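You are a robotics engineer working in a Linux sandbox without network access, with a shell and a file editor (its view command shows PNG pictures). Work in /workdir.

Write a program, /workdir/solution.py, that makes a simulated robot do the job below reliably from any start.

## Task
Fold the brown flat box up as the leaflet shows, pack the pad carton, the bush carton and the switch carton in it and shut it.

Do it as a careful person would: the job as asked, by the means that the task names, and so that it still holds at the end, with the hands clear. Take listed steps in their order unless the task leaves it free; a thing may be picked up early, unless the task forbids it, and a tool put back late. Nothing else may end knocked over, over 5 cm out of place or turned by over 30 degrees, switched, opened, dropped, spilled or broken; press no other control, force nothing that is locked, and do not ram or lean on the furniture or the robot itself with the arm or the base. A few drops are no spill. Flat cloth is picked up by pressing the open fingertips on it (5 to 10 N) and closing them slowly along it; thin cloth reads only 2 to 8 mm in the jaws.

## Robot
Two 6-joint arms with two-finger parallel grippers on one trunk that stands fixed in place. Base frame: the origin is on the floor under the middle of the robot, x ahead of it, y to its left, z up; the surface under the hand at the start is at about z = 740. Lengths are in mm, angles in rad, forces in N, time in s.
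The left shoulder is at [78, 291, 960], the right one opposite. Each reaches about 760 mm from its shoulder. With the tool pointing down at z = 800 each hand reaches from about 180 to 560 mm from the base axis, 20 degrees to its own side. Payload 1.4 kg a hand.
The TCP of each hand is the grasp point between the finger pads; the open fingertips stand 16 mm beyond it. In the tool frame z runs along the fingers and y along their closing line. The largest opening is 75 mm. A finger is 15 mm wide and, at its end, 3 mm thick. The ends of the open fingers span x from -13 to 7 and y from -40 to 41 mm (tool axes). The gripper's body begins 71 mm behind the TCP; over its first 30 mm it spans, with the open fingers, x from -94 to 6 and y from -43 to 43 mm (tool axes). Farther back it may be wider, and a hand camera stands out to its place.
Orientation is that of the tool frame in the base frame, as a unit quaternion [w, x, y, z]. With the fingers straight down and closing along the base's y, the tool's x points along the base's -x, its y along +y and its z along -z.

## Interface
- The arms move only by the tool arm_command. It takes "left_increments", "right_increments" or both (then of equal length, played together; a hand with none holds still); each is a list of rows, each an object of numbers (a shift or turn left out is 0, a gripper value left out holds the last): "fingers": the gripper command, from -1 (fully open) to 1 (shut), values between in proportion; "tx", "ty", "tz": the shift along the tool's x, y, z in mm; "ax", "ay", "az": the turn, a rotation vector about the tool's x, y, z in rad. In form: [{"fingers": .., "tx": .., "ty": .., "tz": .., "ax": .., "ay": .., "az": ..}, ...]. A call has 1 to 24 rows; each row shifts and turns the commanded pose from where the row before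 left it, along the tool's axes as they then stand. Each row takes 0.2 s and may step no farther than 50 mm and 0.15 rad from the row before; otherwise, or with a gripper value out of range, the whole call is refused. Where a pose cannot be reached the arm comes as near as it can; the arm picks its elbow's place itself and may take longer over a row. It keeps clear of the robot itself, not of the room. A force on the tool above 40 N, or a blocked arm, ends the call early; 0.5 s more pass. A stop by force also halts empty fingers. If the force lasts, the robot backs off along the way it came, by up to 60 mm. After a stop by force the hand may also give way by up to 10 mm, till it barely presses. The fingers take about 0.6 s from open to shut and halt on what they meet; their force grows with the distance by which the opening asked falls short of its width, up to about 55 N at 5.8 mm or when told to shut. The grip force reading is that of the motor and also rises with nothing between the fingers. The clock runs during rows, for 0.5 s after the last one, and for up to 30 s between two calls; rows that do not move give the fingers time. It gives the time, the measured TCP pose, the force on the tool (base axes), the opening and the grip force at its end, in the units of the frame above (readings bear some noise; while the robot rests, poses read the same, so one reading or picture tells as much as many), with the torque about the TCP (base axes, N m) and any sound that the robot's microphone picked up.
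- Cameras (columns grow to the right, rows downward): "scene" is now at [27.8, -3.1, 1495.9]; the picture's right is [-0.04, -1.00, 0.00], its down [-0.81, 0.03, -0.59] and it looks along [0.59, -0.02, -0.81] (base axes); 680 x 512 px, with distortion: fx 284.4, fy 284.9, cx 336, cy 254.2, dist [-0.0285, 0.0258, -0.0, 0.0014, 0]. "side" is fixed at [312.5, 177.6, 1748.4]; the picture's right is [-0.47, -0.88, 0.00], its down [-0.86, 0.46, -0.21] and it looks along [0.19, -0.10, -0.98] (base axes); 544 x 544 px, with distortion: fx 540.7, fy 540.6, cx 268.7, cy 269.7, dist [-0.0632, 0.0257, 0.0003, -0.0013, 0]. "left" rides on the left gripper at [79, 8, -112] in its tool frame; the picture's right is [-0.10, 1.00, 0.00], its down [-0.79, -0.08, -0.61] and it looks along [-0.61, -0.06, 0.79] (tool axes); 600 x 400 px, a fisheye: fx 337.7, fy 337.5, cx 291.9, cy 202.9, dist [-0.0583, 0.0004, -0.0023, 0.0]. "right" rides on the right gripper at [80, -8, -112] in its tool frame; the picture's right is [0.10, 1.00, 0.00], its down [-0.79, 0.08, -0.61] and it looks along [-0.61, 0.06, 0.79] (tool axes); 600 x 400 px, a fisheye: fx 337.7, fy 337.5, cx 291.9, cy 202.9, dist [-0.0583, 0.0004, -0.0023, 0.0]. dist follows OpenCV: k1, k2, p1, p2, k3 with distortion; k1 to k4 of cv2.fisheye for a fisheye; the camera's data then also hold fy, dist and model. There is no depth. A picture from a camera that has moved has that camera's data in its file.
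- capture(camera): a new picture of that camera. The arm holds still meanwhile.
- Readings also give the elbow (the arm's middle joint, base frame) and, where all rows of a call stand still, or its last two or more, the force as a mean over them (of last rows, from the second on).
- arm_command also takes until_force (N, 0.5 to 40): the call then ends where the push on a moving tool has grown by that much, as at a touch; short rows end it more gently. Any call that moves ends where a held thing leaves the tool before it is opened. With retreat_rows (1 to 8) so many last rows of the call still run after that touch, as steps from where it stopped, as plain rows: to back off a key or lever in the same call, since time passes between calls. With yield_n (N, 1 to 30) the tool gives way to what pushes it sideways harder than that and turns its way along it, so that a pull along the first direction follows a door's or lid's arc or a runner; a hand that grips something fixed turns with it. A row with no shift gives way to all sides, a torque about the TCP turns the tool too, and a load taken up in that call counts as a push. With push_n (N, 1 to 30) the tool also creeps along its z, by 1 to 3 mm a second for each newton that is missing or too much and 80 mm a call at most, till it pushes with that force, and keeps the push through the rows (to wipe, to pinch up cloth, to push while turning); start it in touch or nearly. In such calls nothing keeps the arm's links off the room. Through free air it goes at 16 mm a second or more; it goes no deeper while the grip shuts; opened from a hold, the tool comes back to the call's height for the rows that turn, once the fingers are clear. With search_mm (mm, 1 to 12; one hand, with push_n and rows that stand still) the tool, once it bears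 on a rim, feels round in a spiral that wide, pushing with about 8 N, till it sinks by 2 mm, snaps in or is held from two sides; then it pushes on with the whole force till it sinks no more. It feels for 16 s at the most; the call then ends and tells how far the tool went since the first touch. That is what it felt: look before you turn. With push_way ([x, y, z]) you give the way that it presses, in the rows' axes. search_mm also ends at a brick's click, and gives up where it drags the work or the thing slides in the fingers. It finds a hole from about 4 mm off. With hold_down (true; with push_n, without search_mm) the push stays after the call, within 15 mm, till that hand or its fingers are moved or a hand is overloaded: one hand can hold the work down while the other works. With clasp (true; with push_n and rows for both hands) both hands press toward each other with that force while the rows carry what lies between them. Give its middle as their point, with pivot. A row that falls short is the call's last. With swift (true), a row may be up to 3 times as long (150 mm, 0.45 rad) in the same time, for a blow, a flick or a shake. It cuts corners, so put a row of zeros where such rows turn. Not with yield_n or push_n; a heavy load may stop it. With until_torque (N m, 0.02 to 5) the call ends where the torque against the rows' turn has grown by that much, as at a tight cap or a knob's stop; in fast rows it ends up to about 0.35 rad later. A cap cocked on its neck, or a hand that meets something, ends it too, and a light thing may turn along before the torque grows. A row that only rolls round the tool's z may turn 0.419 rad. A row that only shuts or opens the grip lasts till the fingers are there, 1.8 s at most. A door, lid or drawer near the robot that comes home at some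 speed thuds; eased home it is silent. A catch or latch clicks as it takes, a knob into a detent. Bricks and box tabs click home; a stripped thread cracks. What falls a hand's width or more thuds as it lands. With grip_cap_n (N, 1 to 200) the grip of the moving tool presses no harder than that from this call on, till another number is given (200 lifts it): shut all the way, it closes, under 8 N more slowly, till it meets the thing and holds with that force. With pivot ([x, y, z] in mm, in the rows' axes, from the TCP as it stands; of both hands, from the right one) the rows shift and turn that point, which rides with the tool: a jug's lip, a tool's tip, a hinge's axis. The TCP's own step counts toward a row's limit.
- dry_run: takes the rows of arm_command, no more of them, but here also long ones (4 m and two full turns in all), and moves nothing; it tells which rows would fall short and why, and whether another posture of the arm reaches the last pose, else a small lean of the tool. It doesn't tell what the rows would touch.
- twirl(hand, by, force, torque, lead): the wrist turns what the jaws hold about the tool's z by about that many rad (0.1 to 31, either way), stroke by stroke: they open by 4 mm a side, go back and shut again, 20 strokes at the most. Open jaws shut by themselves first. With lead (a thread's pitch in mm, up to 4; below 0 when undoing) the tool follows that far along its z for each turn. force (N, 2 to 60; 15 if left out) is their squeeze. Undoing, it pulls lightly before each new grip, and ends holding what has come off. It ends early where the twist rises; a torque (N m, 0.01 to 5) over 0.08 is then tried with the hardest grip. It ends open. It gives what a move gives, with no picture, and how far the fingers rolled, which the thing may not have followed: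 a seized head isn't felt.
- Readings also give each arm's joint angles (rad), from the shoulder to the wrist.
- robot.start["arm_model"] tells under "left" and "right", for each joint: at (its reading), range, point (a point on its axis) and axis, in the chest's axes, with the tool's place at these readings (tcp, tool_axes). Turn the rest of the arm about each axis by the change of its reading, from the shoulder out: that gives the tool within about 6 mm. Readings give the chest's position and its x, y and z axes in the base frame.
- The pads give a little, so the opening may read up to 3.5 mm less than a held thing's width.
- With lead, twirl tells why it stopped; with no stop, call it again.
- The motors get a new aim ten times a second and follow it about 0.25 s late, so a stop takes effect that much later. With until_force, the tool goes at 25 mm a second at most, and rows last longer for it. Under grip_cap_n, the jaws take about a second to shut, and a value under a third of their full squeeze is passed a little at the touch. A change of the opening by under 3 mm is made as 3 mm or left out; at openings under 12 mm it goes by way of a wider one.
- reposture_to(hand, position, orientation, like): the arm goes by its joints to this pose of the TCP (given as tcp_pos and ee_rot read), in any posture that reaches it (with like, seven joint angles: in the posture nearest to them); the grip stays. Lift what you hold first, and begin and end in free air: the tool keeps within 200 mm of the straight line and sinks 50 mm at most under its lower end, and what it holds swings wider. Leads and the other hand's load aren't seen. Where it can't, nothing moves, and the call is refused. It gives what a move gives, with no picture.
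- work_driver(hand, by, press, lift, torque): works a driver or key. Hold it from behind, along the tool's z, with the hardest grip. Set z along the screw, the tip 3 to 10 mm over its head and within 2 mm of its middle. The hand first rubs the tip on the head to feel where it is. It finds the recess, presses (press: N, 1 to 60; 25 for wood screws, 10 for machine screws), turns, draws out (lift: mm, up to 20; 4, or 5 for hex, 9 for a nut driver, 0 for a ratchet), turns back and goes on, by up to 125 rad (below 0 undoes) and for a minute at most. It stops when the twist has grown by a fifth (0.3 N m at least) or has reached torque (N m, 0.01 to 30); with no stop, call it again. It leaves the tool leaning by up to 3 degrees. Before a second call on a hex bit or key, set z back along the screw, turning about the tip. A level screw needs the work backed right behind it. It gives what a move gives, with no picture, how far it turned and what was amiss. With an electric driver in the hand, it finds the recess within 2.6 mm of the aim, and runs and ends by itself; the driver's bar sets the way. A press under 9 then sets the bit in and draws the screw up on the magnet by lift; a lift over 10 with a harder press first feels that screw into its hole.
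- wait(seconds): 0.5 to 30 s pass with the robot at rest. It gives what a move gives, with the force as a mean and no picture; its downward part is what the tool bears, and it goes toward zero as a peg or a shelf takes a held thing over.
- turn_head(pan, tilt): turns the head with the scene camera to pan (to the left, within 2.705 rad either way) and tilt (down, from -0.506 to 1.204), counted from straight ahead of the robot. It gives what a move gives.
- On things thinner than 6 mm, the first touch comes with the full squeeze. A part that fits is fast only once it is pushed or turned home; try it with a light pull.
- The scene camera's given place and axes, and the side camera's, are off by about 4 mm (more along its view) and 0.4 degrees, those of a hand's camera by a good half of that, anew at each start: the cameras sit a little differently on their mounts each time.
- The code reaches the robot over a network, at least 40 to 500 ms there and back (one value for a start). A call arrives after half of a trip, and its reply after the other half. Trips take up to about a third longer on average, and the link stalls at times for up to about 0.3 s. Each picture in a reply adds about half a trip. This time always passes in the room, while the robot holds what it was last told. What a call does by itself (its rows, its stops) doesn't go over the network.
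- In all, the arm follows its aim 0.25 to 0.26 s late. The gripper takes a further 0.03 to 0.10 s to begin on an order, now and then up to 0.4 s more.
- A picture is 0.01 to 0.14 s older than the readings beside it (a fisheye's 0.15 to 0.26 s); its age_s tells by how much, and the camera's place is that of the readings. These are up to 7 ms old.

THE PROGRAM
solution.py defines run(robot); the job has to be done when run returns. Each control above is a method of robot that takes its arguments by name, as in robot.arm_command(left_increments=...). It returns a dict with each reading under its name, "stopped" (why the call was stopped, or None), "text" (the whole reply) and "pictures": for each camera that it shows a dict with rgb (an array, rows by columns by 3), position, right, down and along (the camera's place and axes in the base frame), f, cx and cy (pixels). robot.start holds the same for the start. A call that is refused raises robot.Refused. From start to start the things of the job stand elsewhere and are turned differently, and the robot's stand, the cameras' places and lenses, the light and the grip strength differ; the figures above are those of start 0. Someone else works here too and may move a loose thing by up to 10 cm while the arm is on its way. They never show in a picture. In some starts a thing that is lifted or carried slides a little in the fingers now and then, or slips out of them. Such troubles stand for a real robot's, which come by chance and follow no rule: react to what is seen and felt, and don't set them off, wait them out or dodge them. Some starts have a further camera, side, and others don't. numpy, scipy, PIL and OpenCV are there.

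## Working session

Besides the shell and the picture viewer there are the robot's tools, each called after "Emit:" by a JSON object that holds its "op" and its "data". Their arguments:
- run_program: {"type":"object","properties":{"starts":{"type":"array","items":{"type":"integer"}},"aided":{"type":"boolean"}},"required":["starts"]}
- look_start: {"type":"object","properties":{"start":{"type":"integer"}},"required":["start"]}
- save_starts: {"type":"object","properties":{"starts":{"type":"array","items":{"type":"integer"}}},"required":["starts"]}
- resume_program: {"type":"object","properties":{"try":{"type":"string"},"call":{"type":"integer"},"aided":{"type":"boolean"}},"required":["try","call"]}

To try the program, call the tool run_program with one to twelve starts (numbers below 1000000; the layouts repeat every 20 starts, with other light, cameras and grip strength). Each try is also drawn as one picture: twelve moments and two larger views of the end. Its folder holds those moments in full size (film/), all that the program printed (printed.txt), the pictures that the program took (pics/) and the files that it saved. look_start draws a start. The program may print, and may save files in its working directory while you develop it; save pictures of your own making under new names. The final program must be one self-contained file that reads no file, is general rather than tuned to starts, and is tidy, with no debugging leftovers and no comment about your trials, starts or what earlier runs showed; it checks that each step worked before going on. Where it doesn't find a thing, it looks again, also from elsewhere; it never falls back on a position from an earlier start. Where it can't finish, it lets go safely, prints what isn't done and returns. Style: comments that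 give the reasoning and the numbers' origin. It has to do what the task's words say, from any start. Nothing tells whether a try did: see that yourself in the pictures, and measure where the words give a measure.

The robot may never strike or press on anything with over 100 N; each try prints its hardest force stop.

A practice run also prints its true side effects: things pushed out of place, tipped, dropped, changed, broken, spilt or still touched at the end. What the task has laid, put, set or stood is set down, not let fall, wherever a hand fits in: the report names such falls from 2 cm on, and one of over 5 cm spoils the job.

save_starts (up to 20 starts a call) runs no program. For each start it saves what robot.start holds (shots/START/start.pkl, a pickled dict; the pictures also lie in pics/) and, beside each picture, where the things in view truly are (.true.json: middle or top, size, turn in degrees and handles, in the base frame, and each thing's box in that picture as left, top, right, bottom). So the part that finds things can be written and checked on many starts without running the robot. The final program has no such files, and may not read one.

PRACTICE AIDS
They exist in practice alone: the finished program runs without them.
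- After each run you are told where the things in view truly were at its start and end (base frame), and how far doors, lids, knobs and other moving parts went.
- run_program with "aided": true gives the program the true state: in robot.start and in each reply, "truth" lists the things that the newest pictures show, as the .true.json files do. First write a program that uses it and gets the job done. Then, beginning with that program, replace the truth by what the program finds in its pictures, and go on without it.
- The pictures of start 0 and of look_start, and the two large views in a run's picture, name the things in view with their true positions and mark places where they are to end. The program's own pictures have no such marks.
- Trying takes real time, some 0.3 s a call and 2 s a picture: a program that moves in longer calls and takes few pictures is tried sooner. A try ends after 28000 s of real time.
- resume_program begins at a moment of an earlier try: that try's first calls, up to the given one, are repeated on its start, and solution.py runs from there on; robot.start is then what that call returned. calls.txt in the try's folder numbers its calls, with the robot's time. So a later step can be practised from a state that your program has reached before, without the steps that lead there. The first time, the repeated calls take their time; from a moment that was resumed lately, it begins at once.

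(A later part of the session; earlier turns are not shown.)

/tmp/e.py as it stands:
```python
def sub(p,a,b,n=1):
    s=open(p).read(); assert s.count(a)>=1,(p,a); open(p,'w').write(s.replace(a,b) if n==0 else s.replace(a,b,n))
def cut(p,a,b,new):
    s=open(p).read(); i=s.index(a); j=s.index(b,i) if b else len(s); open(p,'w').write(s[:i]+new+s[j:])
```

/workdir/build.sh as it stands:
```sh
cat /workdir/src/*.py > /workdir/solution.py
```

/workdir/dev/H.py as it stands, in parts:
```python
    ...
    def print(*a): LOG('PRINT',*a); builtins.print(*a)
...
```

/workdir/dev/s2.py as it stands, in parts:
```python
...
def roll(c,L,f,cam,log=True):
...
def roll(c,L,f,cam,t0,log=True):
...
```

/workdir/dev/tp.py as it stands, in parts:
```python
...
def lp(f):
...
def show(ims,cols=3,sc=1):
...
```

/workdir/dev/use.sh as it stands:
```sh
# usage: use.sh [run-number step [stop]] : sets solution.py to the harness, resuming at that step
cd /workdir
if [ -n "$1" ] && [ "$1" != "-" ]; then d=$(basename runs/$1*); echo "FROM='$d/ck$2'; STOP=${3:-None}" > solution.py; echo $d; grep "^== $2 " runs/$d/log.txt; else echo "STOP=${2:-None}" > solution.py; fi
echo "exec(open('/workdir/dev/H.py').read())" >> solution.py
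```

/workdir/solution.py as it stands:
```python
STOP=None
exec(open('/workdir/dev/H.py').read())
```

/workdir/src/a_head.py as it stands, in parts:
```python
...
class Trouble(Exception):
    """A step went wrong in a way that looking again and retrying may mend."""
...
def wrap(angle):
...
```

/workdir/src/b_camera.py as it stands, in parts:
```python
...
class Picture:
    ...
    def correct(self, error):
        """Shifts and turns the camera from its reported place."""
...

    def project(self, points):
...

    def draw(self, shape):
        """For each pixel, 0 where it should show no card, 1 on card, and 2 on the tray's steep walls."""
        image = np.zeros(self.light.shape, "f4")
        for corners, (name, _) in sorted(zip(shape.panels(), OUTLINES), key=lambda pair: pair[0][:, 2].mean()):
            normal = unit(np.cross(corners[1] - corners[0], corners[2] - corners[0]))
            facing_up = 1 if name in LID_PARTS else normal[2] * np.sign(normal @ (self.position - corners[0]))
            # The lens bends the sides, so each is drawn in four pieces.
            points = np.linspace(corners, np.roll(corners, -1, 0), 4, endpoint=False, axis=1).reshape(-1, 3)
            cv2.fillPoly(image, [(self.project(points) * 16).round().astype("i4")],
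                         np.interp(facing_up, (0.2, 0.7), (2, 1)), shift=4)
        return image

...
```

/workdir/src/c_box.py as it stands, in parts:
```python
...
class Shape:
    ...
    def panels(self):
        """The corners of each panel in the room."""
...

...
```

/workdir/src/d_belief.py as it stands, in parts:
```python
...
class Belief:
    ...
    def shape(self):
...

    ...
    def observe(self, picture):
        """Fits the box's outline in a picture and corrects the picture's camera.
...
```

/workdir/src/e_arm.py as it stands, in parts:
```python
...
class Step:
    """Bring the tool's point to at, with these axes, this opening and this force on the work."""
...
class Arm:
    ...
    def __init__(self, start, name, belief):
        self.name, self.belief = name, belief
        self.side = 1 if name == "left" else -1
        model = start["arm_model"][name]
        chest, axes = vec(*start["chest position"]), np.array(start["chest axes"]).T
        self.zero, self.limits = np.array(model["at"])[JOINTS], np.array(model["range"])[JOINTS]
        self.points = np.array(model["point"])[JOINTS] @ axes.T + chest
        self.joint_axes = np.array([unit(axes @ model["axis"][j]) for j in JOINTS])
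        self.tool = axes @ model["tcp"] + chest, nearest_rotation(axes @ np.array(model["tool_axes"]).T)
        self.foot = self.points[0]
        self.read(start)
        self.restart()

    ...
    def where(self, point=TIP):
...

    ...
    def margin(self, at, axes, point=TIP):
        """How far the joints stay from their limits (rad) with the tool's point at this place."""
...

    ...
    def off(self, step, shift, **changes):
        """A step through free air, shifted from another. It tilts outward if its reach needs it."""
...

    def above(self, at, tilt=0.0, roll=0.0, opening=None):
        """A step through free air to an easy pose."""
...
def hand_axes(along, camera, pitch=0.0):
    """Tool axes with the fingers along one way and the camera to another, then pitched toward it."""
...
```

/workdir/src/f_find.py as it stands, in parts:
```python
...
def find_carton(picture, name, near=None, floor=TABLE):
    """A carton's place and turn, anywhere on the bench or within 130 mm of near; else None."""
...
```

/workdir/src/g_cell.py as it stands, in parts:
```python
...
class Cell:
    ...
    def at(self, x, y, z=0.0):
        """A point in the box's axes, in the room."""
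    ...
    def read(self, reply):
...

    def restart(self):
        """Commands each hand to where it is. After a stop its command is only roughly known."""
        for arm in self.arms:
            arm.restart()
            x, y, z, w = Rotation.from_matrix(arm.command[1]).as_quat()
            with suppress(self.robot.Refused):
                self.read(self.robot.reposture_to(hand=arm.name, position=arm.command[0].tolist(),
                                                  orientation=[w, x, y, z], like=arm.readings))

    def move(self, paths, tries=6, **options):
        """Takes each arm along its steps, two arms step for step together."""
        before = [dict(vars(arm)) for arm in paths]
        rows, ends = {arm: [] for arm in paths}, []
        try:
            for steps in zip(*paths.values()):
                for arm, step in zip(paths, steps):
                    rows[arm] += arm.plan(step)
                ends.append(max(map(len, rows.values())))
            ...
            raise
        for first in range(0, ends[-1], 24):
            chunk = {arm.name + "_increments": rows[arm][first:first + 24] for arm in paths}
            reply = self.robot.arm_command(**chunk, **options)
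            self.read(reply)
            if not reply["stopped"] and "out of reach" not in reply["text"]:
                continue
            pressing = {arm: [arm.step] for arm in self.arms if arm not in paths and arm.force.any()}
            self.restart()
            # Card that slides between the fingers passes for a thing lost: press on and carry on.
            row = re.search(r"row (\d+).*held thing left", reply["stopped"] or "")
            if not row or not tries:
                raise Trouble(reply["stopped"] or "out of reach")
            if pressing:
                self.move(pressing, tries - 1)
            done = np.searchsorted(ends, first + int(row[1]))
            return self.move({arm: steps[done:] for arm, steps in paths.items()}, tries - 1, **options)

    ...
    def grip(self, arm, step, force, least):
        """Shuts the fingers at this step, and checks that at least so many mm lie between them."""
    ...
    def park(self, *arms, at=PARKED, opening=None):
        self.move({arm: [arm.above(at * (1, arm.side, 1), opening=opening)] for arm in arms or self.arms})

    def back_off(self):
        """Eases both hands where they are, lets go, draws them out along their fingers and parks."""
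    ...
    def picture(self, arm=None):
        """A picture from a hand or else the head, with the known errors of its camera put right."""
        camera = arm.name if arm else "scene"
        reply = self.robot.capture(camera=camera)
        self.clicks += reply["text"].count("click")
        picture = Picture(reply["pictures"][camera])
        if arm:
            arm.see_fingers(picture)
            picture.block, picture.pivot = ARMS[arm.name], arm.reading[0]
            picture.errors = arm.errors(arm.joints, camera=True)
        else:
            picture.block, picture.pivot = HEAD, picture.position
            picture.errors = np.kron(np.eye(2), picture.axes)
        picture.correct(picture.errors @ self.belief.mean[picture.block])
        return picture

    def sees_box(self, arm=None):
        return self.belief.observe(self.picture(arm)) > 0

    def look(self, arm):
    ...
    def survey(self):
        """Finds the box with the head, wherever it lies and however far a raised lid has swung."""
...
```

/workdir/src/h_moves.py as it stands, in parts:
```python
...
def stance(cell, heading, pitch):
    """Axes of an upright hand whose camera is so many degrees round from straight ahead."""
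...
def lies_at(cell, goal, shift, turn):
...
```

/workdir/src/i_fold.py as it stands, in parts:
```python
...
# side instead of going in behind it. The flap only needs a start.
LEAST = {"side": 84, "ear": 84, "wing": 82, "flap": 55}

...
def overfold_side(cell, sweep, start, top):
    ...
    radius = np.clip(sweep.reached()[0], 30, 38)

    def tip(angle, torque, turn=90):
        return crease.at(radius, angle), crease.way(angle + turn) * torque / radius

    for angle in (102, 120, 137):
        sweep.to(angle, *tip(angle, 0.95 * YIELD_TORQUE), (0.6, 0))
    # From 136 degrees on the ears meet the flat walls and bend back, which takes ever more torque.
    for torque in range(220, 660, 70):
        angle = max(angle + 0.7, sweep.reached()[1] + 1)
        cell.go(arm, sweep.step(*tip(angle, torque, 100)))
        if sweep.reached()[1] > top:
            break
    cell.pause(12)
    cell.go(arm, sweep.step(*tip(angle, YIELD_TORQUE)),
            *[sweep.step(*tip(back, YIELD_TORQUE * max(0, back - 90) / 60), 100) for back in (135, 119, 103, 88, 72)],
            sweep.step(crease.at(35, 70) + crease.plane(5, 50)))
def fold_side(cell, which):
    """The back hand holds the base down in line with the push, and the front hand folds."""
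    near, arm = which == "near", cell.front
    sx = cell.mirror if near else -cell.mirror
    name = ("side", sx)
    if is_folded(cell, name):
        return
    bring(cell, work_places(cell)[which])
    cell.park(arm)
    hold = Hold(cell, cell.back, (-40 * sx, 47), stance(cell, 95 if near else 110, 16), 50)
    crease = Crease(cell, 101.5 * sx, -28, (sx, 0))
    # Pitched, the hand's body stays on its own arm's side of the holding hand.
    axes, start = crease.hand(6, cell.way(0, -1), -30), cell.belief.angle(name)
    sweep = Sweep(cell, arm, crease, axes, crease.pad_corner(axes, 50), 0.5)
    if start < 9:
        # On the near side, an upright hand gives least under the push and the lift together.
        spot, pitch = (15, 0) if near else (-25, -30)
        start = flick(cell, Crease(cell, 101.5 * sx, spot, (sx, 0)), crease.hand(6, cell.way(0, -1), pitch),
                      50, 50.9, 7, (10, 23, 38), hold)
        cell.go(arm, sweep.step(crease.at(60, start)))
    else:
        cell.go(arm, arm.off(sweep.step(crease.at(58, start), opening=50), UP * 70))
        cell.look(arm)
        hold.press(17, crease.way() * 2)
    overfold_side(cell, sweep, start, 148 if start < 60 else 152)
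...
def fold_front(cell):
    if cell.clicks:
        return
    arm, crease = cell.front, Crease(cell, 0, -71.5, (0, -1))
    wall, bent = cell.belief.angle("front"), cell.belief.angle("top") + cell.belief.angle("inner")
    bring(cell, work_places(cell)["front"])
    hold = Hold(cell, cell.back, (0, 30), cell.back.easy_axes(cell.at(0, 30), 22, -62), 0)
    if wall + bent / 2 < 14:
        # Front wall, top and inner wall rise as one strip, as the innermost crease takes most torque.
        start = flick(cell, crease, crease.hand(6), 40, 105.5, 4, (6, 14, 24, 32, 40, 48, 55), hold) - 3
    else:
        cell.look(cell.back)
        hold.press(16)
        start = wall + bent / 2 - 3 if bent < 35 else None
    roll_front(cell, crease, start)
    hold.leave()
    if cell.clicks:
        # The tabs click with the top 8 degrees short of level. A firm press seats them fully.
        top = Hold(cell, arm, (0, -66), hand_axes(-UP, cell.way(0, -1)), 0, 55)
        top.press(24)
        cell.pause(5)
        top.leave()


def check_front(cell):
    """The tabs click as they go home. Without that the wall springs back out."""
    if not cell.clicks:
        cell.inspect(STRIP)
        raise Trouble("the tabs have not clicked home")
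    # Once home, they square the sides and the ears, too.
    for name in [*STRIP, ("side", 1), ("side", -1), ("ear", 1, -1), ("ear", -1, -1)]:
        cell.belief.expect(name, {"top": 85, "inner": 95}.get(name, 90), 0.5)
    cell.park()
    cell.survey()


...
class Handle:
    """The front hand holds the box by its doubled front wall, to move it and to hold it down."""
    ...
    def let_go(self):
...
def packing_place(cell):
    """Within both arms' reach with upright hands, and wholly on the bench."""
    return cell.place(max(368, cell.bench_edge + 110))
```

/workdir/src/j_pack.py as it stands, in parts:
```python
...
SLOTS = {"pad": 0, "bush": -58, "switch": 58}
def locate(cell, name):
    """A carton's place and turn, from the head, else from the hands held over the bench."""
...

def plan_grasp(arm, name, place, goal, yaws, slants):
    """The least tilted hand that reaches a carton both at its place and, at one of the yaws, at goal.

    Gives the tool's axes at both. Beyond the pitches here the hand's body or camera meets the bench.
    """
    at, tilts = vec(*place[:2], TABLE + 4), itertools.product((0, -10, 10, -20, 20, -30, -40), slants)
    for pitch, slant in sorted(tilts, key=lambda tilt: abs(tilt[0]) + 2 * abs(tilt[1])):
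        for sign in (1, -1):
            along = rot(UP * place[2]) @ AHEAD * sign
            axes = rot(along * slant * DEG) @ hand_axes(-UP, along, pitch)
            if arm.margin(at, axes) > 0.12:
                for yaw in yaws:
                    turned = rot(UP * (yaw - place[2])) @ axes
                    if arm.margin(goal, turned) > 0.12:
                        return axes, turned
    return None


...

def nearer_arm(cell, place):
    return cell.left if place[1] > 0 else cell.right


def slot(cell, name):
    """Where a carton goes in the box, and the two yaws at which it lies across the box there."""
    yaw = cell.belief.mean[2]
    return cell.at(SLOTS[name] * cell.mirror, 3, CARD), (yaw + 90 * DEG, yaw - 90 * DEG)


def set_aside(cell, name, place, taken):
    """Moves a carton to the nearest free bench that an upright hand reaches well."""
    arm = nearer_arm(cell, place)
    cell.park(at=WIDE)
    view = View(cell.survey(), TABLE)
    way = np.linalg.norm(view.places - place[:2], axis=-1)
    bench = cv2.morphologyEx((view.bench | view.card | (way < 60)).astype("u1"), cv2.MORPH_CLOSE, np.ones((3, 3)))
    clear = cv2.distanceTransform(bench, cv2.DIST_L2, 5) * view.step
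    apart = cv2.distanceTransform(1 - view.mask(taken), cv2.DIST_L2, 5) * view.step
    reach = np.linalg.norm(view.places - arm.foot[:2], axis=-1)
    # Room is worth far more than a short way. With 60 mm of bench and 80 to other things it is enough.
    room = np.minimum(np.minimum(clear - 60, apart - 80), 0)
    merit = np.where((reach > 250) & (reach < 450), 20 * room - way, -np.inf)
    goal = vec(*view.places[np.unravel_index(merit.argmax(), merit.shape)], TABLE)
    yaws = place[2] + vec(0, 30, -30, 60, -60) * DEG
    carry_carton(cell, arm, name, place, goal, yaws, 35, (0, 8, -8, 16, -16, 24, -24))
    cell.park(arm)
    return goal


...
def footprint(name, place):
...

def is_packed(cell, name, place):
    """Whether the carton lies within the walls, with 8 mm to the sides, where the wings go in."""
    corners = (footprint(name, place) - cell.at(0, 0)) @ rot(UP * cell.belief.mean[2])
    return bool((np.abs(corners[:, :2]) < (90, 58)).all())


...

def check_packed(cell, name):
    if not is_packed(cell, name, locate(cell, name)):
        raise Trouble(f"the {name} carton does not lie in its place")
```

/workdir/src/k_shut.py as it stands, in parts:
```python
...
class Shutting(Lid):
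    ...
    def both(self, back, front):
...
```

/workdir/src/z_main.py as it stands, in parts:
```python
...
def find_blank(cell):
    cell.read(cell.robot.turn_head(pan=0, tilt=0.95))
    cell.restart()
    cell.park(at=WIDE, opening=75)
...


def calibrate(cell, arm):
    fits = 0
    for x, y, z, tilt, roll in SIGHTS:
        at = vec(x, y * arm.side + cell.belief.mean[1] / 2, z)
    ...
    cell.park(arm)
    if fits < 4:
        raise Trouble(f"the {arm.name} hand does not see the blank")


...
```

```bash
cd /workdir; cp -r src /tmp/src_102; cat > /tmp/f1.py <<'EOF'
exec(open('/tmp/e.py').read())
F='src/i_fold.py'
sub(F,'spot, pitch = (15, 0) if near else (-25, -30)','spot, pitch = (-15, 0) if near else (-25, -30)')
sub(F,'stance(cell, 95 if near else 110, 16), 50)','stance(cell, *(95, 21) if near else (110, 16)), 50)')
cut(F,'    if cell.clicks:\n        # The tabs click with the top','\n\ndef check_front','')
sub(F,'{"top": 85, "inner": 95}.get(name, 90), 0.5)','{"top": 83, "inner": 97}.get(name, 90), 0.5)')
sub(F,'range(220, 660, 70)','range(220, 571, 70)')
sub(F,'"wing": 82','"wing": 72')
G='src/g_cell.py'
cut(G,'    def restart(self):','    def move(self','''    def restart(self, arms, stopped=True):
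        """Commands each hand to where it is.

        After a stop its command is only roughly known, and after a row out of reach it may be off.
        Close to other things the robot refuses; this is then made up for when the arm is parked.
        """
        for arm in arms:
            (at, axes), arm.adrift = arm.reading, True
            if stopped:
                arm.restart()
            x, y, z, w = Rotation.from_matrix(axes).as_quat()
            with suppress(self.robot.Refused):
                reply = self.robot.reposture_to(hand=arm.name, position=at.tolist(), orientation=[w, x, y, z],
                                                like=arm.readings)
                arm.restart()
                arm.adrift = False
                self.read(reply)

''')
sub(G,'''            self.restart()
            # Card''','''            self.restart(self.arms, reply["stopped"])
            # Card''')
sub(G,'''for arm in arms or self.arms})
''','''for arm in arms or self.arms})
        self.restart([arm for arm in arms or self.arms if arm.adrift])
''')
sub(G,'''        picture.correct(picture.errors @ self.belief.mean[picture.block])
        return picture
''','''        picture.correct(picture.errors @ self.belief.mean[picture.block])
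        if self.bench_edge:  # the floor may be as brown as the card
            floor = np.array([(x, y, TABLE) for x, y in ((-300, -500), (3, -500), (3, 500), (-300, 500))])
            picture.paint(picture.hidden, floor + AHEAD * self.bench_edge, 1, 20)
        return picture
''')
B='src/b_camera.py'
sub(B,'''    def draw(self, shape):''','''    def paint(self, image, corners, value, pieces=4):
        """Fills a polygon of the room. The lens bends its sides, so each is drawn in pieces."""
        points = np.linspace(corners, np.roll(corners, -1, 0), pieces, endpoint=False, axis=1).reshape(-1, 3)
        cv2.fillPoly(image, [(self.project(points) * 16).round().astype("i4")], value, shift=4)

    def draw(self, shape):''')
cut(B,'            # The lens bends the sides, so each is drawn in four','        return image','            self.paint(image, corners, np.interp(facing_up, (0.2, 0.7), (2, 1)))\n')
Z='src/z_main.py'
sub(Z,'cell.restart()','cell.restart(cell.arms)')
sub(Z,'''    fits = 0
    for x''','''    belief, fits = cell.belief, 0
    before = belief.mean.copy(), belief.cov.copy()
    for x''')
sub(Z,'''    if fits < 4:
        raise Trouble(f"the {arm.name} hand does not see the blank")''','''    # Had the blank been moved meanwhile, that would pass for an error of the arm.
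    if fits < 4 or not cell.sees_box():
        belief.mean, belief.cov = before
        raise Trouble(f"the {arm.name} hand does not see the blank where the head does")''')
E='src/e_arm.py'
sub(E,'''        self.foot = self.points[0]
''','''        self.foot, self.adrift = self.points[0], False
''')
EOF
python3 /tmp/f1.py; grep -n "restart" src/*.py; grep -n "top, \|def back_off" src/*.py | head
```

```text
src/e_arm.py:41:        self.restart()
src/e_arm.py:51:    def restart(self):
src/g_cell.py:48:    def restart(self, arms, stopped=True):
src/g_cell.py:57:                arm.restart()
src/g_cell.py:62:                arm.restart()
src/g_cell.py:88:            self.restart(self.arms, reply["stopped"])
src/g_cell.py:112:        self.restart([arm for arm in arms or self.arms if arm.adrift])
src/z_main.py:11:    cell.restart(cell.arms)
src/a_head.py:16:TABLE = 740.0  # height of the bench top, from the task; the arms' calibration takes up the rest
src/d_belief.py:10:HEAD = slice(BOX.stop, BOX.stop + 6)
src/d_belief.py:11:ARMS = {"left": slice(HEAD.stop, HEAD.stop + len(ARM_SPREAD))}
src/d_belief.py:12:ARMS["right"] = slice(ARMS["left"].stop, ARMS["left"].stop + len(ARM_SPREAD))
src/g_cell.py:114:    def back_off(self):
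src/h_moves.py:176:def roll_over(cell, arm, name, root, out, along, radius, top, seconds, pitches=(0,)):
src/h_moves.py:197:                                          range(top, int(start) - 10, -8)))
src/h_moves.py:209:    cell.go(arm, *[step(angle, 0) for angle in np.linspace(first, top, 14)[1:]])
src/h_moves.py:212:    cell.go(arm, *[step(angle, 0) for angle in np.linspace(top, rest, 6)[1:]], *[step(rest, 30)] * 2,
src/i_fold.py:4:# the top, an ear that stands out jams the wall that is raised against it, and a wing lands on the
```

```bash
cd /workdir; cat dev/h.py; cat dev/v.py; cat dev/tp.py; cat dev/ts.py; ls runs | tail -12; grep -n "^==" runs/102_start8/log.txt
```

```text
# dev harness: logging, truth, checkpoints
import glob, pickle, json, sys, time, os
for _f in sorted(glob.glob(''+globals().get('SRC','/workdir/dev/src_old')+'/*.py')): exec(compile(open(_f).read(),_f,'exec'))
np.set_printoptions(suppress=True,precision=1,linewidth=200)
_log=open('log.txt','w')
def LOG(*a): _log.write(' '.join(map(str,a))+'\n'); _log.flush()
SHORT={'front wall':'front','wall top':'top','inner wall':'inner','back wall':'back','lid':'lid','lid flap':'flap','right side':('side',1),'left side':('side',-1),'right lid wing':('wing',1),'left lid wing':('wing',-1),
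 'right back ear':('ear',1,1),'right front ear':('ear',1,-1),'left back ear':('ear',-1,1),'left front ear':('ear',-1,-1)}
def nm(k): return k if isinstance(k,str) else k[0][0]+''.join('+-'[s<0] for s in k[1:])
class Spy:
    def __init__(s,r): s.r=r; s.start=r.start; s.Refused=r.Refused; s.n=0; s.last=r.start; s.T={}; s.told={}; s.note(r.start)
    def note(s,rep):
        s.last=rep; s.t=rep.get('t',vars(s).get('t',0))
        for t in rep.get('truth',[]): s.T[t['name']]=t
        s.fresh={t['name'] for t in rep.get('truth',[])}
    def __getattr__(s,k):
        f=getattr(s.r,k)
        def g(**kw):
            s.n+=1; rep=f(**kw)
            if k!='dry_run':
                s.note(rep)
                for l in rep['text'].split('\n'):
                    if any(w in l for w in('sound','short','stopped','reach','click','hear','thud')) and 'held thing' not in l: LOG('   !',s.n,l[:70 if 'held thing' in l else 200])
            return rep
        return g
    def angles(s): return {k:s.T['brown flat box '+n].get('now',0) for n,k in SHORT.items() if 'brown flat box '+n in s.fresh}
    def box(s):
        t=s.T.get('brown flat box'); return None if t is None else vec(*t['centre'][:2],t['yaw'])
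    def say(s):
        t=s.T.get('brown flat box',{}); b='box %s %s t%s '%([int(v) for v in t['centre']],t['yaw'],t['tilt']) if t else ''; b,s.lb=(b if b!=vars(s).get('lb') else ''),b
        return ('#%d '%s.n)+b+' '.join('%s=%.0f'%(nm(k),v) for k,v in s.angles().items() if abs(v-s.told.get(k,0))>1.5 and not s.told.update({k:v}))
def plain(o): return {k:v for k,v in vars(o).items() if not isinstance(v,(Belief,Arm,Spy,Cell)) and k not in('arms','robot','step') and not callable(v)}
def checkpoint(c,name):
    d=dict(n=c.robot.n,cell=plain(c),refs={k:v.name for k,v in vars(c).items() if isinstance(v,Arm)},belief=plain(c.belief),left=plain(c.left),right=plain(c.right))
    pickle.dump(d,open(name+'.pkl','wb')); LOG('CHECKPOINT',name,'call',c.robot.n,'t',c.robot.last.get('t'))
def restore(robot,path,cls=None):
    d=pickle.load(open('/workdir/runs/'+path+'.pkl','rb')); c=object.__new__(cls or Cell); vars(c).update(d['cell']); c.robot=robot; robot.n=d['n']
    c.belief=Belief(); vars(c.belief).update(d['belief'])
    for h in('left','right'):
        a=object.__new__(Arm); vars(a).update(d[h]); a.belief=c.belief; setattr(c,h,a); p,ax=a.pose_at(a.goal_joints); a.step=Step(p+ax@TIP,ax,TIP,None,a.force,60); vars(a).setdefault('readings',robot.start.get(h+'_joint angles'))
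    c.arms=(c.left,c.right)
    for k,v in d['refs'].items(): setattr(c,k,getattr(c,v))
    return c
def overlay(pic,shape):
    im=pic.rgb.copy()
    for u in silhouette(shape,pic)[2]:
        if np.abs(u).max()<2000: cv2.circle(im,(int(round(u[0])),int(round(u[1]))),1,(255,0,0),-1)
    return im
def save(name,im): cv2.imwrite(name+'.png',im[...,::-1])
def guarded(fn,c):
    import traceback
    try: fn(c)
    except (Exception,SystemExit): LOG(traceback.format_exc()[-400:])
exec(open('/workdir/dev/tp.py').read())
ims=[]
for n in sys.argv[2:]:
    d,b,p=lp(sys.argv[1]+'/p'+n); ims.append(zoom(dots(p,b.shape())))
show(ims,3,0.75)
import os,sys; os.chdir('/tmp')
exec(open('/workdir/dev/ts.py').read())
def lp(f):
    d=pickle.load(open('/workdir/runs/'+f+'.pkl' if not f.startswith('/') else f,'rb')); v=d['pic']; b=Belief(); vars(b).update(d['belief'])
    p=Picture(dict(rgb=cv2.imdecode(d['png'],1)[...,::-1].copy(),position=v['position'],right=v['axes'][:,0],down=v['axes'][:,1],along=v['axes'][:,2],f=1,cx=0,cy=0)); vars(p).update(v)
    return d,b,p
def show(ims,cols=3,sc=1):
    h=max(i.shape[0] for i in ims); w=max(i.shape[1] for i in ims); M=np.zeros((h*((len(ims)+cols-1)//cols),w*cols,3),'u1')
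    for k,i in enumerate(ims):
        i=i if i.ndim==3 else np.dstack([i]*3); M[k//cols*h:k//cols*h+i.shape[0],k%cols*w:k%cols*w+i.shape[1]]=i
    cv2.imwrite('/workdir/pics/m.png',cv2.resize(M,None,fx=sc,fy=sc,interpolation=cv2.INTER_AREA)[...,::-1])
def zoom(im): return cv2.resize(im[220:380,220:460],None,fx=2.5,fy=2.5,interpolation=cv2.INTER_CUBIC) if im.shape[0]==512 else im
def dots(p,sh):
    im=p.rgb.copy()
    for u in silhouette(sh,p)[2]:
        if np.abs(u).max()<3000: cv2.circle(im,tuple(u.round().astype(int).tolist()),0,(255,0,0),-1)
    return im
SRC='/workdir/src'
exec(open('/workdir/dev/h.py').read())
def load(f):
    d=pickle.load(open(f,'rb')); b=Belief(); vars(b).update(d['belief']); P=[]
    for v in d['pics']:
        p=Picture(dict(rgb=v['rgb'],position=v['position'],right=v['axes'][:,0],down=v['axes'][:,1],along=v['axes'][:,2],f=1,cx=0,cy=0)); vars(p).update(v); P.append(p)
    return d,b,P
def draw(p,sh):
    im=p.rgb.copy()
    for c in sh.panels():
        pts=np.linspace(c,np.roll(c,-1,0),6,endpoint=False,axis=1).reshape(-1,3); cv2.polylines(im,[(p.project(pts)*16).round().astype('i4')],True,(255,0,0),1,cv2.LINE_AA,4)
    return im
if __name__=='__main__' and len(sys.argv)>1 and sys.argv[1]=='all':
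  for f in sorted(glob.glob('/workdir/runs/%s/sight*.pkl'%sys.argv[2])):
    d,b,P=load(f); o=''; t0=time.time()
    G={8:[['front','top'],['top','inner']],9:[['back','lid'],['flap'],[('wing',1)],[('wing',-1)]],13:[['back','lid']]}.get(d['index'],[[k] for k in d['creases']]); K=list(dict.fromkeys(d['creases'])); was=[b.angle(k) for k in K]
    for g in G: b.scan(P,g)
    sc=[b.angle(k) for k in K]; fit=[b.observe(p) for p in P[1:]]
    for k,w,s in zip(K,was,sc): o+=' %s %.0f>%.0f>%.0f/%.0f'%(nm(k),w,s,b.angle(k),d['angles'].get(k,np.nan))
    o+=' %s %.0fs'%(fit,time.time()-t0)
    print(f[14:-4],d['index'],o,(b.mean[:2]-d['box'][:2]).round())
096_start19
097_start19
098_start19
099_start19
100_start19
101_start19
102_start0
102_start11
102_start13
102_start2
102_start5
102_start8
1:== 0 find the blank call 0 t 0 real 0
6:== 1 calibrate the left arm call 6 t 5.8 real 9
23:== 2 calibrate the right arm call 23 t 37.2 real 52
40:== 3 make room call 40 t 66.8 real 94
47:== 4 fold up the far side call 43 t 69.2 real 99
112:== 5 fold up the near side call 104 t 168.9 real 227
170:== 6 fold in the front ears call 158 t 267.7 real 360
206:== 7 fold in the back ears call 194 t 371.2 real 533
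234:== 8 roll the front wall over call 222 t 455.3 real 667
294:== 9 fold up the back call 285 t 545.2 real 796
325:== 10 fold in the wings call 314 t 606.6 real 894
365:== 11 fold in the flap call 353 t 722.5 real 1088
393:== 12 pack the pad carton call 379 t 784.0 real 1185
408:== 13 pack the bush carton call 391 t 811.5 real 1227
423:== 14 pack the switch carton call 403 t 837.0 real 1262
438:== 15 shut the lid call 415 t 867.2 real 1302
```

```bash
cd /workdir; cat > /tmp/f2.py <<'EOF'
exec(open('/tmp/e.py').read())
J='src/j_pack.py'
cut(J,'def plan_grasp(','def nearer_arm','''def plan_grasp(arm, place, goal, yaws, slants, margin):
    """The least tilted hand that reaches a carton both at its place and, at one of the yaws, at goal.

    Gives the steps for both. Beyond the pitches here the hand's body or camera meets the bench.
    """
    at, tilts = vec(*place[:2], TABLE + 4), itertools.product((0, -10, 10, -20, 20, -30, -40), slants)
    for pitch, slant in sorted(tilts, key=lambda tilt: abs(tilt[0]) + 2 * abs(tilt[1])):
        for sign in (1, -1):
            along = rot(UP * place[2]) @ AHEAD * sign
            axes = rot(along * slant * DEG) @ hand_axes(-UP, along, pitch)
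            if arm.margin(at, axes) > margin:
                for yaw in yaws:
                    turned = rot(UP * (yaw - place[2])) @ axes
                    if arm.margin(goal, turned) > margin:
                        return Step(at, axes, speed=60), Step(goal + UP * 4.5, turned, speed=60)
    return None


def approach(cell, arm, name, place, goal, yaws, slants):
    """Brings the open hand over a carton and gives the steps at which to take it and to put it down.

    The hand looks from right above. If the carton is elsewhere by then, it follows and looks again.
    """
    settled = False
    for _ in range(5):
        grasp = plan_grasp(arm, place, goal, yaws, slants, 0.08 if settled else 0.13)
        if grasp is None:
            break
        if settled:
            return grasp
        cell.go(arm, arm.off(grasp[0], UP * 130, opening=75), arm.off(grasp[0], UP * 70))
        picture = cell.picture(arm)
        cell.belief.observe(picture)
        before, place = place, find_carton(picture, name, place)
        if place is None:
            raise Trouble(f"the {name} carton is not under the hand")
        turn = wrap(2 * (place[2] - before[2])) / 2
        place[2] = before[2] + turn
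        settled = np.linalg.norm(place[:2] - before[:2]) < 25 and abs(turn) < 15 * DEG
    raise Trouble(f"the {name} carton is out of reach")


def carry_carton(cell, arm, name, place, goal, yaws, height, slants=(0,)):
    """Takes a carton by its long faces and sets it down at goal, lifted by height on the way."""
    def carry(start, end):
        """Gives whether the carton has come down all the way, or at least onto another one."""
        cell.go(arm, arm.off(start, UP * 15, speed=60), arm.off(start, UP * min(height, 65), speed=150),
                arm.off(start, UP * height, speed=150), arm.off(end, UP * height, speed=180),
                arm.off(end, UP * min(height, 65), speed=150))
        if arm.opening < 12:  # less than any side of any carton
            raise Trouble(f"the {name} carton slipped out of the fingers")
        cell.go(arm, replace(end, at=end.at + UP * 28, speed=100))
        if arm.where()[2] > end.at[2] + 42:
            return False
        cell.go(arm, replace(end, at=end.at + UP * 6), replace(end, force=-UP, speed=20))
        return True

    take, put = approach(cell, arm, name, place, goal, yaws, slants)
    # A carton that has dropped into the box leaves the fingers less room.
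    opening = min(75, CARTONS[name][1] + (16 if lies_within(cell, name, place, (115, 85)) else 30))
    cell.go(arm, arm.off(take, UP * 65, opening=opening), arm.off(take, UP * 28, speed=150), take)
    cell.grip(arm, take, 20, 12)
    arrived = carry(take, put)
    if not arrived:
        carry(replace(put, at=arm.where()), take)
    end = put if arrived else take
    cell.go(arm, *[replace(end, opening=arm.opening + 12)] * 3, arm.off(end, UP * 65, speed=80),
            arm.off(end, UP * max(height, 150)))
    if not arrived:
        raise Trouble(f"something is in the way of the {name} carton")


''')
cut(J,'def slot(','def set_aside','')
cut(J,'def is_packed(','def check_packed','''def in_box(cell, name, place):
    """A carton's corners in the box's axes."""
    return ((footprint(name, place) - cell.at(0, 0)) @ rot(UP * cell.belief.mean[2]))[:, :2].astype("f4")


def lies_within(cell, name, place, bounds=(90, 62)):
    """By default within the walls, with 8 mm to the sides, where the wings go in."""
    return bool((np.abs(in_box(cell, name, place)) < bounds).all())


def slot(cell, name, others):
    """The free place in the box nearest to the carton's own, and the yaws at which it lies there.

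    Its own is free unless another carton has slipped into it. If none is, it goes on top.
    """
    own, (length, width, _) = vec(SLOTS[name] * cell.mirror, 3), CARTONS[name]

    def is_free(x, y, turn):
        room = cv2.boxPoints(((x, y), (length + 8, width + 18), turn))  # with the opened fingers
        return (np.abs(room) < (95, 58)).all() and not any(
            cv2.intersectConvexConvex(room, in_box(cell, *other))[0] > 0 for other in others.items())

    spots = itertools.product(own[0] + np.arange(-140, 141, 4.0), own[1] + np.arange(-32, 33, 4.0), (90, 0))
    spots = sorted(spots, key=lambda spot: np.linalg.norm(spot[:2] - own) + 90 - spot[2])
    x, y, turn = next((spot for spot in spots if is_free(*spot)), spots[0])
    return cell.at(x, y, CARD), cell.belief.mean[2] + vec(turn, turn - 180) * DEG


def pack(cell, name):
    place = locate(cell, name)
    if lies_within(cell, name, place):
        return
    if put_box_back(cell):
        place = locate(cell, name)
    arm, picture = nearer_arm(cell, place), cell.survey()
    others = {other: find_carton(picture, other) for other in CARTONS if other != name}
    others = {other: found for other, found in others.items() if found is not None}
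    goal, yaws = slot(cell, name, others)
    # A slanted hand would hold the carton tilted, so one that lies too far out is first fetched in.
    if plan_grasp(arm, place, goal, yaws, (0,), 0.16) is None:
        set_aside(cell, name, place, cell.belief.shape().panels() + [footprint(*o) for o in others.items()])
        place = locate(cell, name)
        arm = nearer_arm(cell, place)
    # The front arm only has to clear the 54 mm wall, the back arm the open lid.
    top = max(corners[:, 2].max() for corners in cell.belief.shape().panels()) - TABLE
    carry_carton(cell, arm, name, place, goal, yaws, 80 if arm is cell.front else top + 40)


''')
sub(J,'if not is_packed(cell, name, locate(cell, name)):','if not lies_within(cell, name, locate(cell, name)):')
F='src/i_fold.py'
sub(F,'''    return cell.place(max(368, cell.bench_edge + 110))
''','''    return cell.place(max(368, cell.bench_edge + 110))


def put_box_back(cell):
    """Gives whether the box had been moved from there."""
    if lies_at(cell, packing_place(cell), 25, 8):
        return False
    handle = Handle(cell)
    handle.carry(packing_place(cell))
    handle.let_go()
    return True
''')
K='src/k_shut.py'
sub(K,'''    cell.park()
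    cell.survey()
    swing_lid''','''    put_box_back(cell)
    cell.park()
    cell.survey()
    swing_lid''')
EOF
python3 /tmp/f2.py; sh build.sh; python3 -c "
import ast;ast.parse(open('solution.py').read())"; python3 -m pyflakes solution.py 2>&1 | head; cat dev/oc.py | head -50
```

```text
python3.13: No module named pyflakes
exec(open('/workdir/dev/O.py').read())
E,yaw,a,b=map(int,sys.argv[1:5])
c=offline((400,30,yaw),E)
for i,(what,work,d) in enumerate(job(c)):
    if a<=i<=b:
        LOG('==',i,what)
        try: work()
        except Trouble as e: LOG('TROUBLE',e)
        if 'side' in what:
            for k in CREASES:
                if k[0]=='ear' and c.belief.angle(k)<0: c.belief.expect(k,-38,1)
```

```bash
cd /workdir; sed -n '/^== 12/,/^== 15/p' runs/102_start13/log.txt | cut -c1-170; grep -E "^== 15" -A12 runs/102_start13/log.txt | cut -c1-170
```

```text
== 12 pack the pad carton call 454 t 877.8 real 1362
locate:10 f e[-1,1,-3] o75 F[1,1,-1] b e[2,2,1] o75 F[2,-1,-1] #455 
   fit p456 188 dbox [1.1 3.7] 1.0 flap:73/67 w+:87/93 w-:96/93
   find pad [-1.5  3.5] 1
carry_carton:52 f e[-1,5,0] o75 F[1,1,1] #457 
   fit p458 75 dbox [-1.1  1.2] 1.0 flap:73/67 w+:87/93 w-:97/93
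   find pad [-5.2  0.8] 1
carry_carton:64 f e[-1,6,-1] o75 F[1,0,1] #459 
carry_carton:65 f e[-1,7,-1] o54 F[0,0,3] #460  pad[376, 336, 748, -11, 0]
carry_carton:66 f e[3,0,-1] o0 F[0,-1,1] #464 
carry_carton:66 f e[3,0,-1] o0 F[0,-1,1] #464 
PRINT pack the pad carton: the pad carton slipped out of the fingers
back_off:110 f e[-1,-2,-2] o20 F[2,-2,-1] #465 
back_off:110 b e[0,0,-3] o75 F[0,-1,-1] #466 
back_off:112 f e[1,-2,0] o20 F[3,2,-2] b e[1,0,-2] o75 F[0,0,1] #467 
locate:10 f e[1,-3,0] o20 F[1,1,-1] b e[1,0,-2] o75 F[1,0,0] #468 
   fit p469 186 dbox [0.4 2.1] 0.9 flap:73/67 w+:87/93 w-:97/93
   find pad [-1.5  1.5] 0
PRINT pack the pad carton: the pad carton does not lie in its place
back_off:110 f e[0,0,0] o40 F[0,0,-1] #470 
back_off:110 b e[-1,0,-2] o75 F[1,0,-2] #471 
back_off:112 f e[-1,-1,2] o40 F[0,-1,1] b e[0,0,-1] o75 F[0,0,2] #472 
locate:10 f e[-1,-1,2] o40 F[0,0,0] b e[0,0,-1] o75 F[0,0,1] #473 
   fit p474 193 dbox [0.7 2.5] 0.9 flap:73/67 w+:87/93 w-:97/93
   find pad [-1.5  2.5] 0
carry_carton:52 f e[-1,0,2] o75 F[0,0,1] #475 
   fit p476 78 dbox [-1.5  0.8] 0.9 flap:73/67 w+:87/93 w-:97/93
   find pad [-3.2 -0.2] 0
carry_carton:64 f e[0,1,1] o75 F[1,-2,1] #477 
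carry_carton:65 f e[1,1,-1] o54 F[-1,-1,3] #478 
carry_carton:66 f e[-1,2,0] o54 F[1,0,0] #479  pad[371, -14, 807, -91, 0]
carry_carton:70 f e[1,1,0] o54 F[-1,2,3] #480  pad[369, -12, 752, -91, 0]
carry_carton:71 f e[-1,-2,-2] o64 F[3,-3,-2] #481 
locate:10 f e[2,-1,-1] o64 F[4,2,-2] b e[1,0,-2] o75 F[0,-1,0] #482 
   fit p483 181 dbox [-0.2  1.9] 0.9 flap:73/67 w+:87/93 w-:97/93
   find pad [0.5 0.5] 1
== 13 pack the bush carton call 483 t 933.1 real 1423
locate:10 f e[1,-1,0] o64 F[1,1,-1] b e[1,0,-2] o75 F[0,0,0] #484 
   fit p485 184 dbox [0.5 2.3] 0.9 flap:73/67 w+:87/93 w-:97/93
   find bush [4.5 2.5] 4
carry_carton:52 b e[-11,2,13] o75 F[-2,1,2] #486 
   fit p487 76 dbox [-3.8  2.6] 0.8 flap:73/67 w+:87/93 w-:97/93
   find bush [-3.2  5.2] 4
carry_carton:64 b e[-1,1,3] o62 F[0,0,1] #488 
carry_carton:65 b e[1,0,-1] o32 F[0,0,2] #489 
carry_carton:66 b e[0,0,1] o32 F[-2,-1,0] #490  bush[430, 3, 809, 86, 0]
carry_carton:70 b e[3,1,1] o32 F[-1,0,4] #491  bush[427, 0, 753, 87, 1]
carry_carton:71 b e[1,2,-13] o42 F[3,2,-3] #492 
locate:10 f e[0,-2,0] o64 F[-1,1,0] b e[2,0,-1] o42 F[2,-2,-2] #493 
   fit p494 182 dbox [-1.6  2.7] 1.1 flap:73/67 w+:87/93 w-:97/93
   find bush [2.5 2.5] 3
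== 14 pack the switch carton call 494 t 959.5 real 1456
locate:10 f e[0,-2,0] o64 F[0,0,-1] b e[2,0,-1] o42 F[1,-2,-1] #495 
   fit p496 184 dbox [-0.9  2.8] 1.2 flap:73/67 w+:87/93 w-:97/93
   find switch [5.5 0.5] 2
carry_carton:52 b e[0,0,0] o74 F[2,0,1] #497 
   fit p498 0 dbox [-0.9  2.8] 1.2 flap:73/67 w+:87/93 w-:97/93
   find switch [5.2 7.8] 0
carry_carton:64 b e[1,1,-1] o60 F[-1,-1,1] #499 
carry_carton:65 b e[3,0,-3] o30 F[0,0,2] #500 
carry_carton:66 b e[1,-2,1] o30 F[1,1,0] #502  switch[310, -3, 812, 90, 1]
carry_carton:70 b e[1,0,0] o30 F[2,1,3] #503  switch[309, -5, 755, 90, 1]
carry_carton:71 b e[-2,2,-3] o40 F[0,-1,0] #504 
locate:10 f e[0,-2,0] o64 F[1,1,0] b e[1,2,-3] o40 F[1,-1,-1] #505 
   fit p506 191 dbox [-0.3  2.9] 1.1 flap:73/67 w+:87/93 w-:97/93
   find switch [2.5 1.5] 0
== 15 shut the lid call 506 t 986.4 real 1492
== 15 shut the lid call 506 t 986.4 real 1492
shut_lid:113 f e[0,-2,0] o64 F[1,0,0] b e[1,2,-3] o40 F[1,-1,-1] #507 
   fit p508 184 dbox [-0.3  3. ] 1.2 flap:73/67 w+:87/93 w-:97/93
swing_lid:79 b e[0,2,-2] o18 F[2,-1,0] f e[-2,-1,2] o24 F[3,-1,0] #509 
   fit p510 159 dbox [-0.6  1.1] 1.2 flap:70/67 w-:97/93
swing_lid:81 b e[2,0,-1] o18 F[1,0,1] f e[0,0,1] o0 F[-1,0,1] #511 
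swing_lid:82 b e[2,-2,-5] o18 F[-1,1,-2] f e[-1,-1,0] o0 F[-1,0,3] #512 
swing_lid:84 b e[2,-2,-5] o37 F[-3,1,-2] f e[0,-2,-1] o0 F[1,0,1] #513 
swing_lid:84 b e[1,-1,-2] o68 F[-2,2,-2] f e[0,0,0] o0 F[2,-1,1] #514 box [371, -6, 741] 180.0 t0 back=41 lid=30
swing_lid:84 b e[1,-1,-2] o68 F[-3,3,-2] f e[-1,0,1] o0 F[0,-1,1] #515 box [371, -6, 741] 179.0 t0 back=56 lid=35
swing_lid:84 b e[2,0,-3] o68 F[-2,2,-1] f e[-1,0,1] o0 F[2,-1,0] #516 back=68 lid=40
swing_lid:87 b e[2,1,-2] o68 F[-1,3,0] f e[-1,3,2] o0 F[0,-3,-1] #517 box [371, -9, 741] 179.0 t0 back=88 pad[369, -16, 751, -92, 0] bush[428, -4, 753, 87, 0]
swing_lid:87 b e[2,0,0] o68 F[0,2,1] f e[-1,2,2] o0 F[2,-3,0] #518 lid=39
```

```bash
cd /workdir; cat > /tmp/t1.py <<'EOF'
exec(open('/workdir/dev/tp.py').read())
import types
d,b,p=lp('102_start13/p496')
c=object.__new__(Cell); c.belief=b; c.mirror=1; c.bench_edge=284
o={n:find_carton(p,n) for n in ('pad','bush')}
t=time.time(); g,y=slot(c,'switch',o); print(o,g,y/DEG,time.time()-t, [lies_within(c,n,v) for n,v in o.items()])
o['pad'][0]-=45
t=time.time(); g,y=slot(c,'switch',o); print(o,g,y/DEG,time.time()-t)
ims=[]
for f in ('102_start0/'+os.path.basename(x)[:-4] for x in sorted(glob.glob('/workdir/runs/102_start0/p*.pkl'))[16:40:4]):
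    d,b,p=lp(f)
    floor = np.array([(x, y, TABLE) for x, y in ((-300, -500), (3, -500), (3, 500), (-300, 500))])
    p.paint(p.hidden, floor + AHEAD * 284, 1, 20)
    im=p.rgb.copy(); im[p.hidden>0,2]=200; ims.append(im)
show(ims,3,0.6)
EOF
python3 /tmp/t1.py; sh dev/use.sh
```

```text
{'pad': array([369.5, -11.5,   1.6]), 'bush': array([429.5,   2.5,   1.6])} [311.4  -5.5 743. ] [270.1  90.1] 0.011420011520385742 [True, True]
{'pad': array([324.5, -11.5,   1.6]), 'bush': array([429.5,   2.5,   1.6])} [355.4  18.6 743. ] [270.1  90.1] 0.02844405174255371
```

View /workdir/pics/m.png

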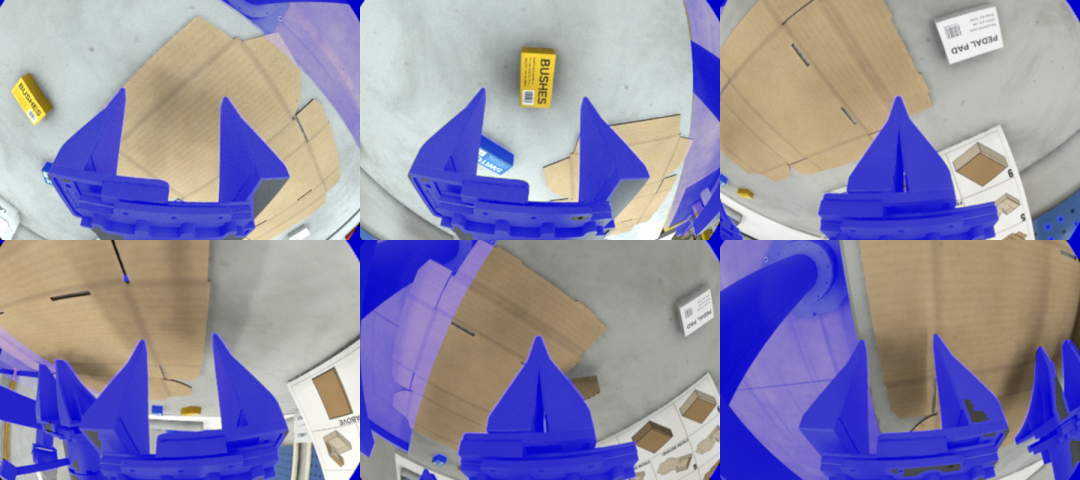

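```bash
cd /workdir; cp -r src /tmp/src_103
```

```text
(no output)
```

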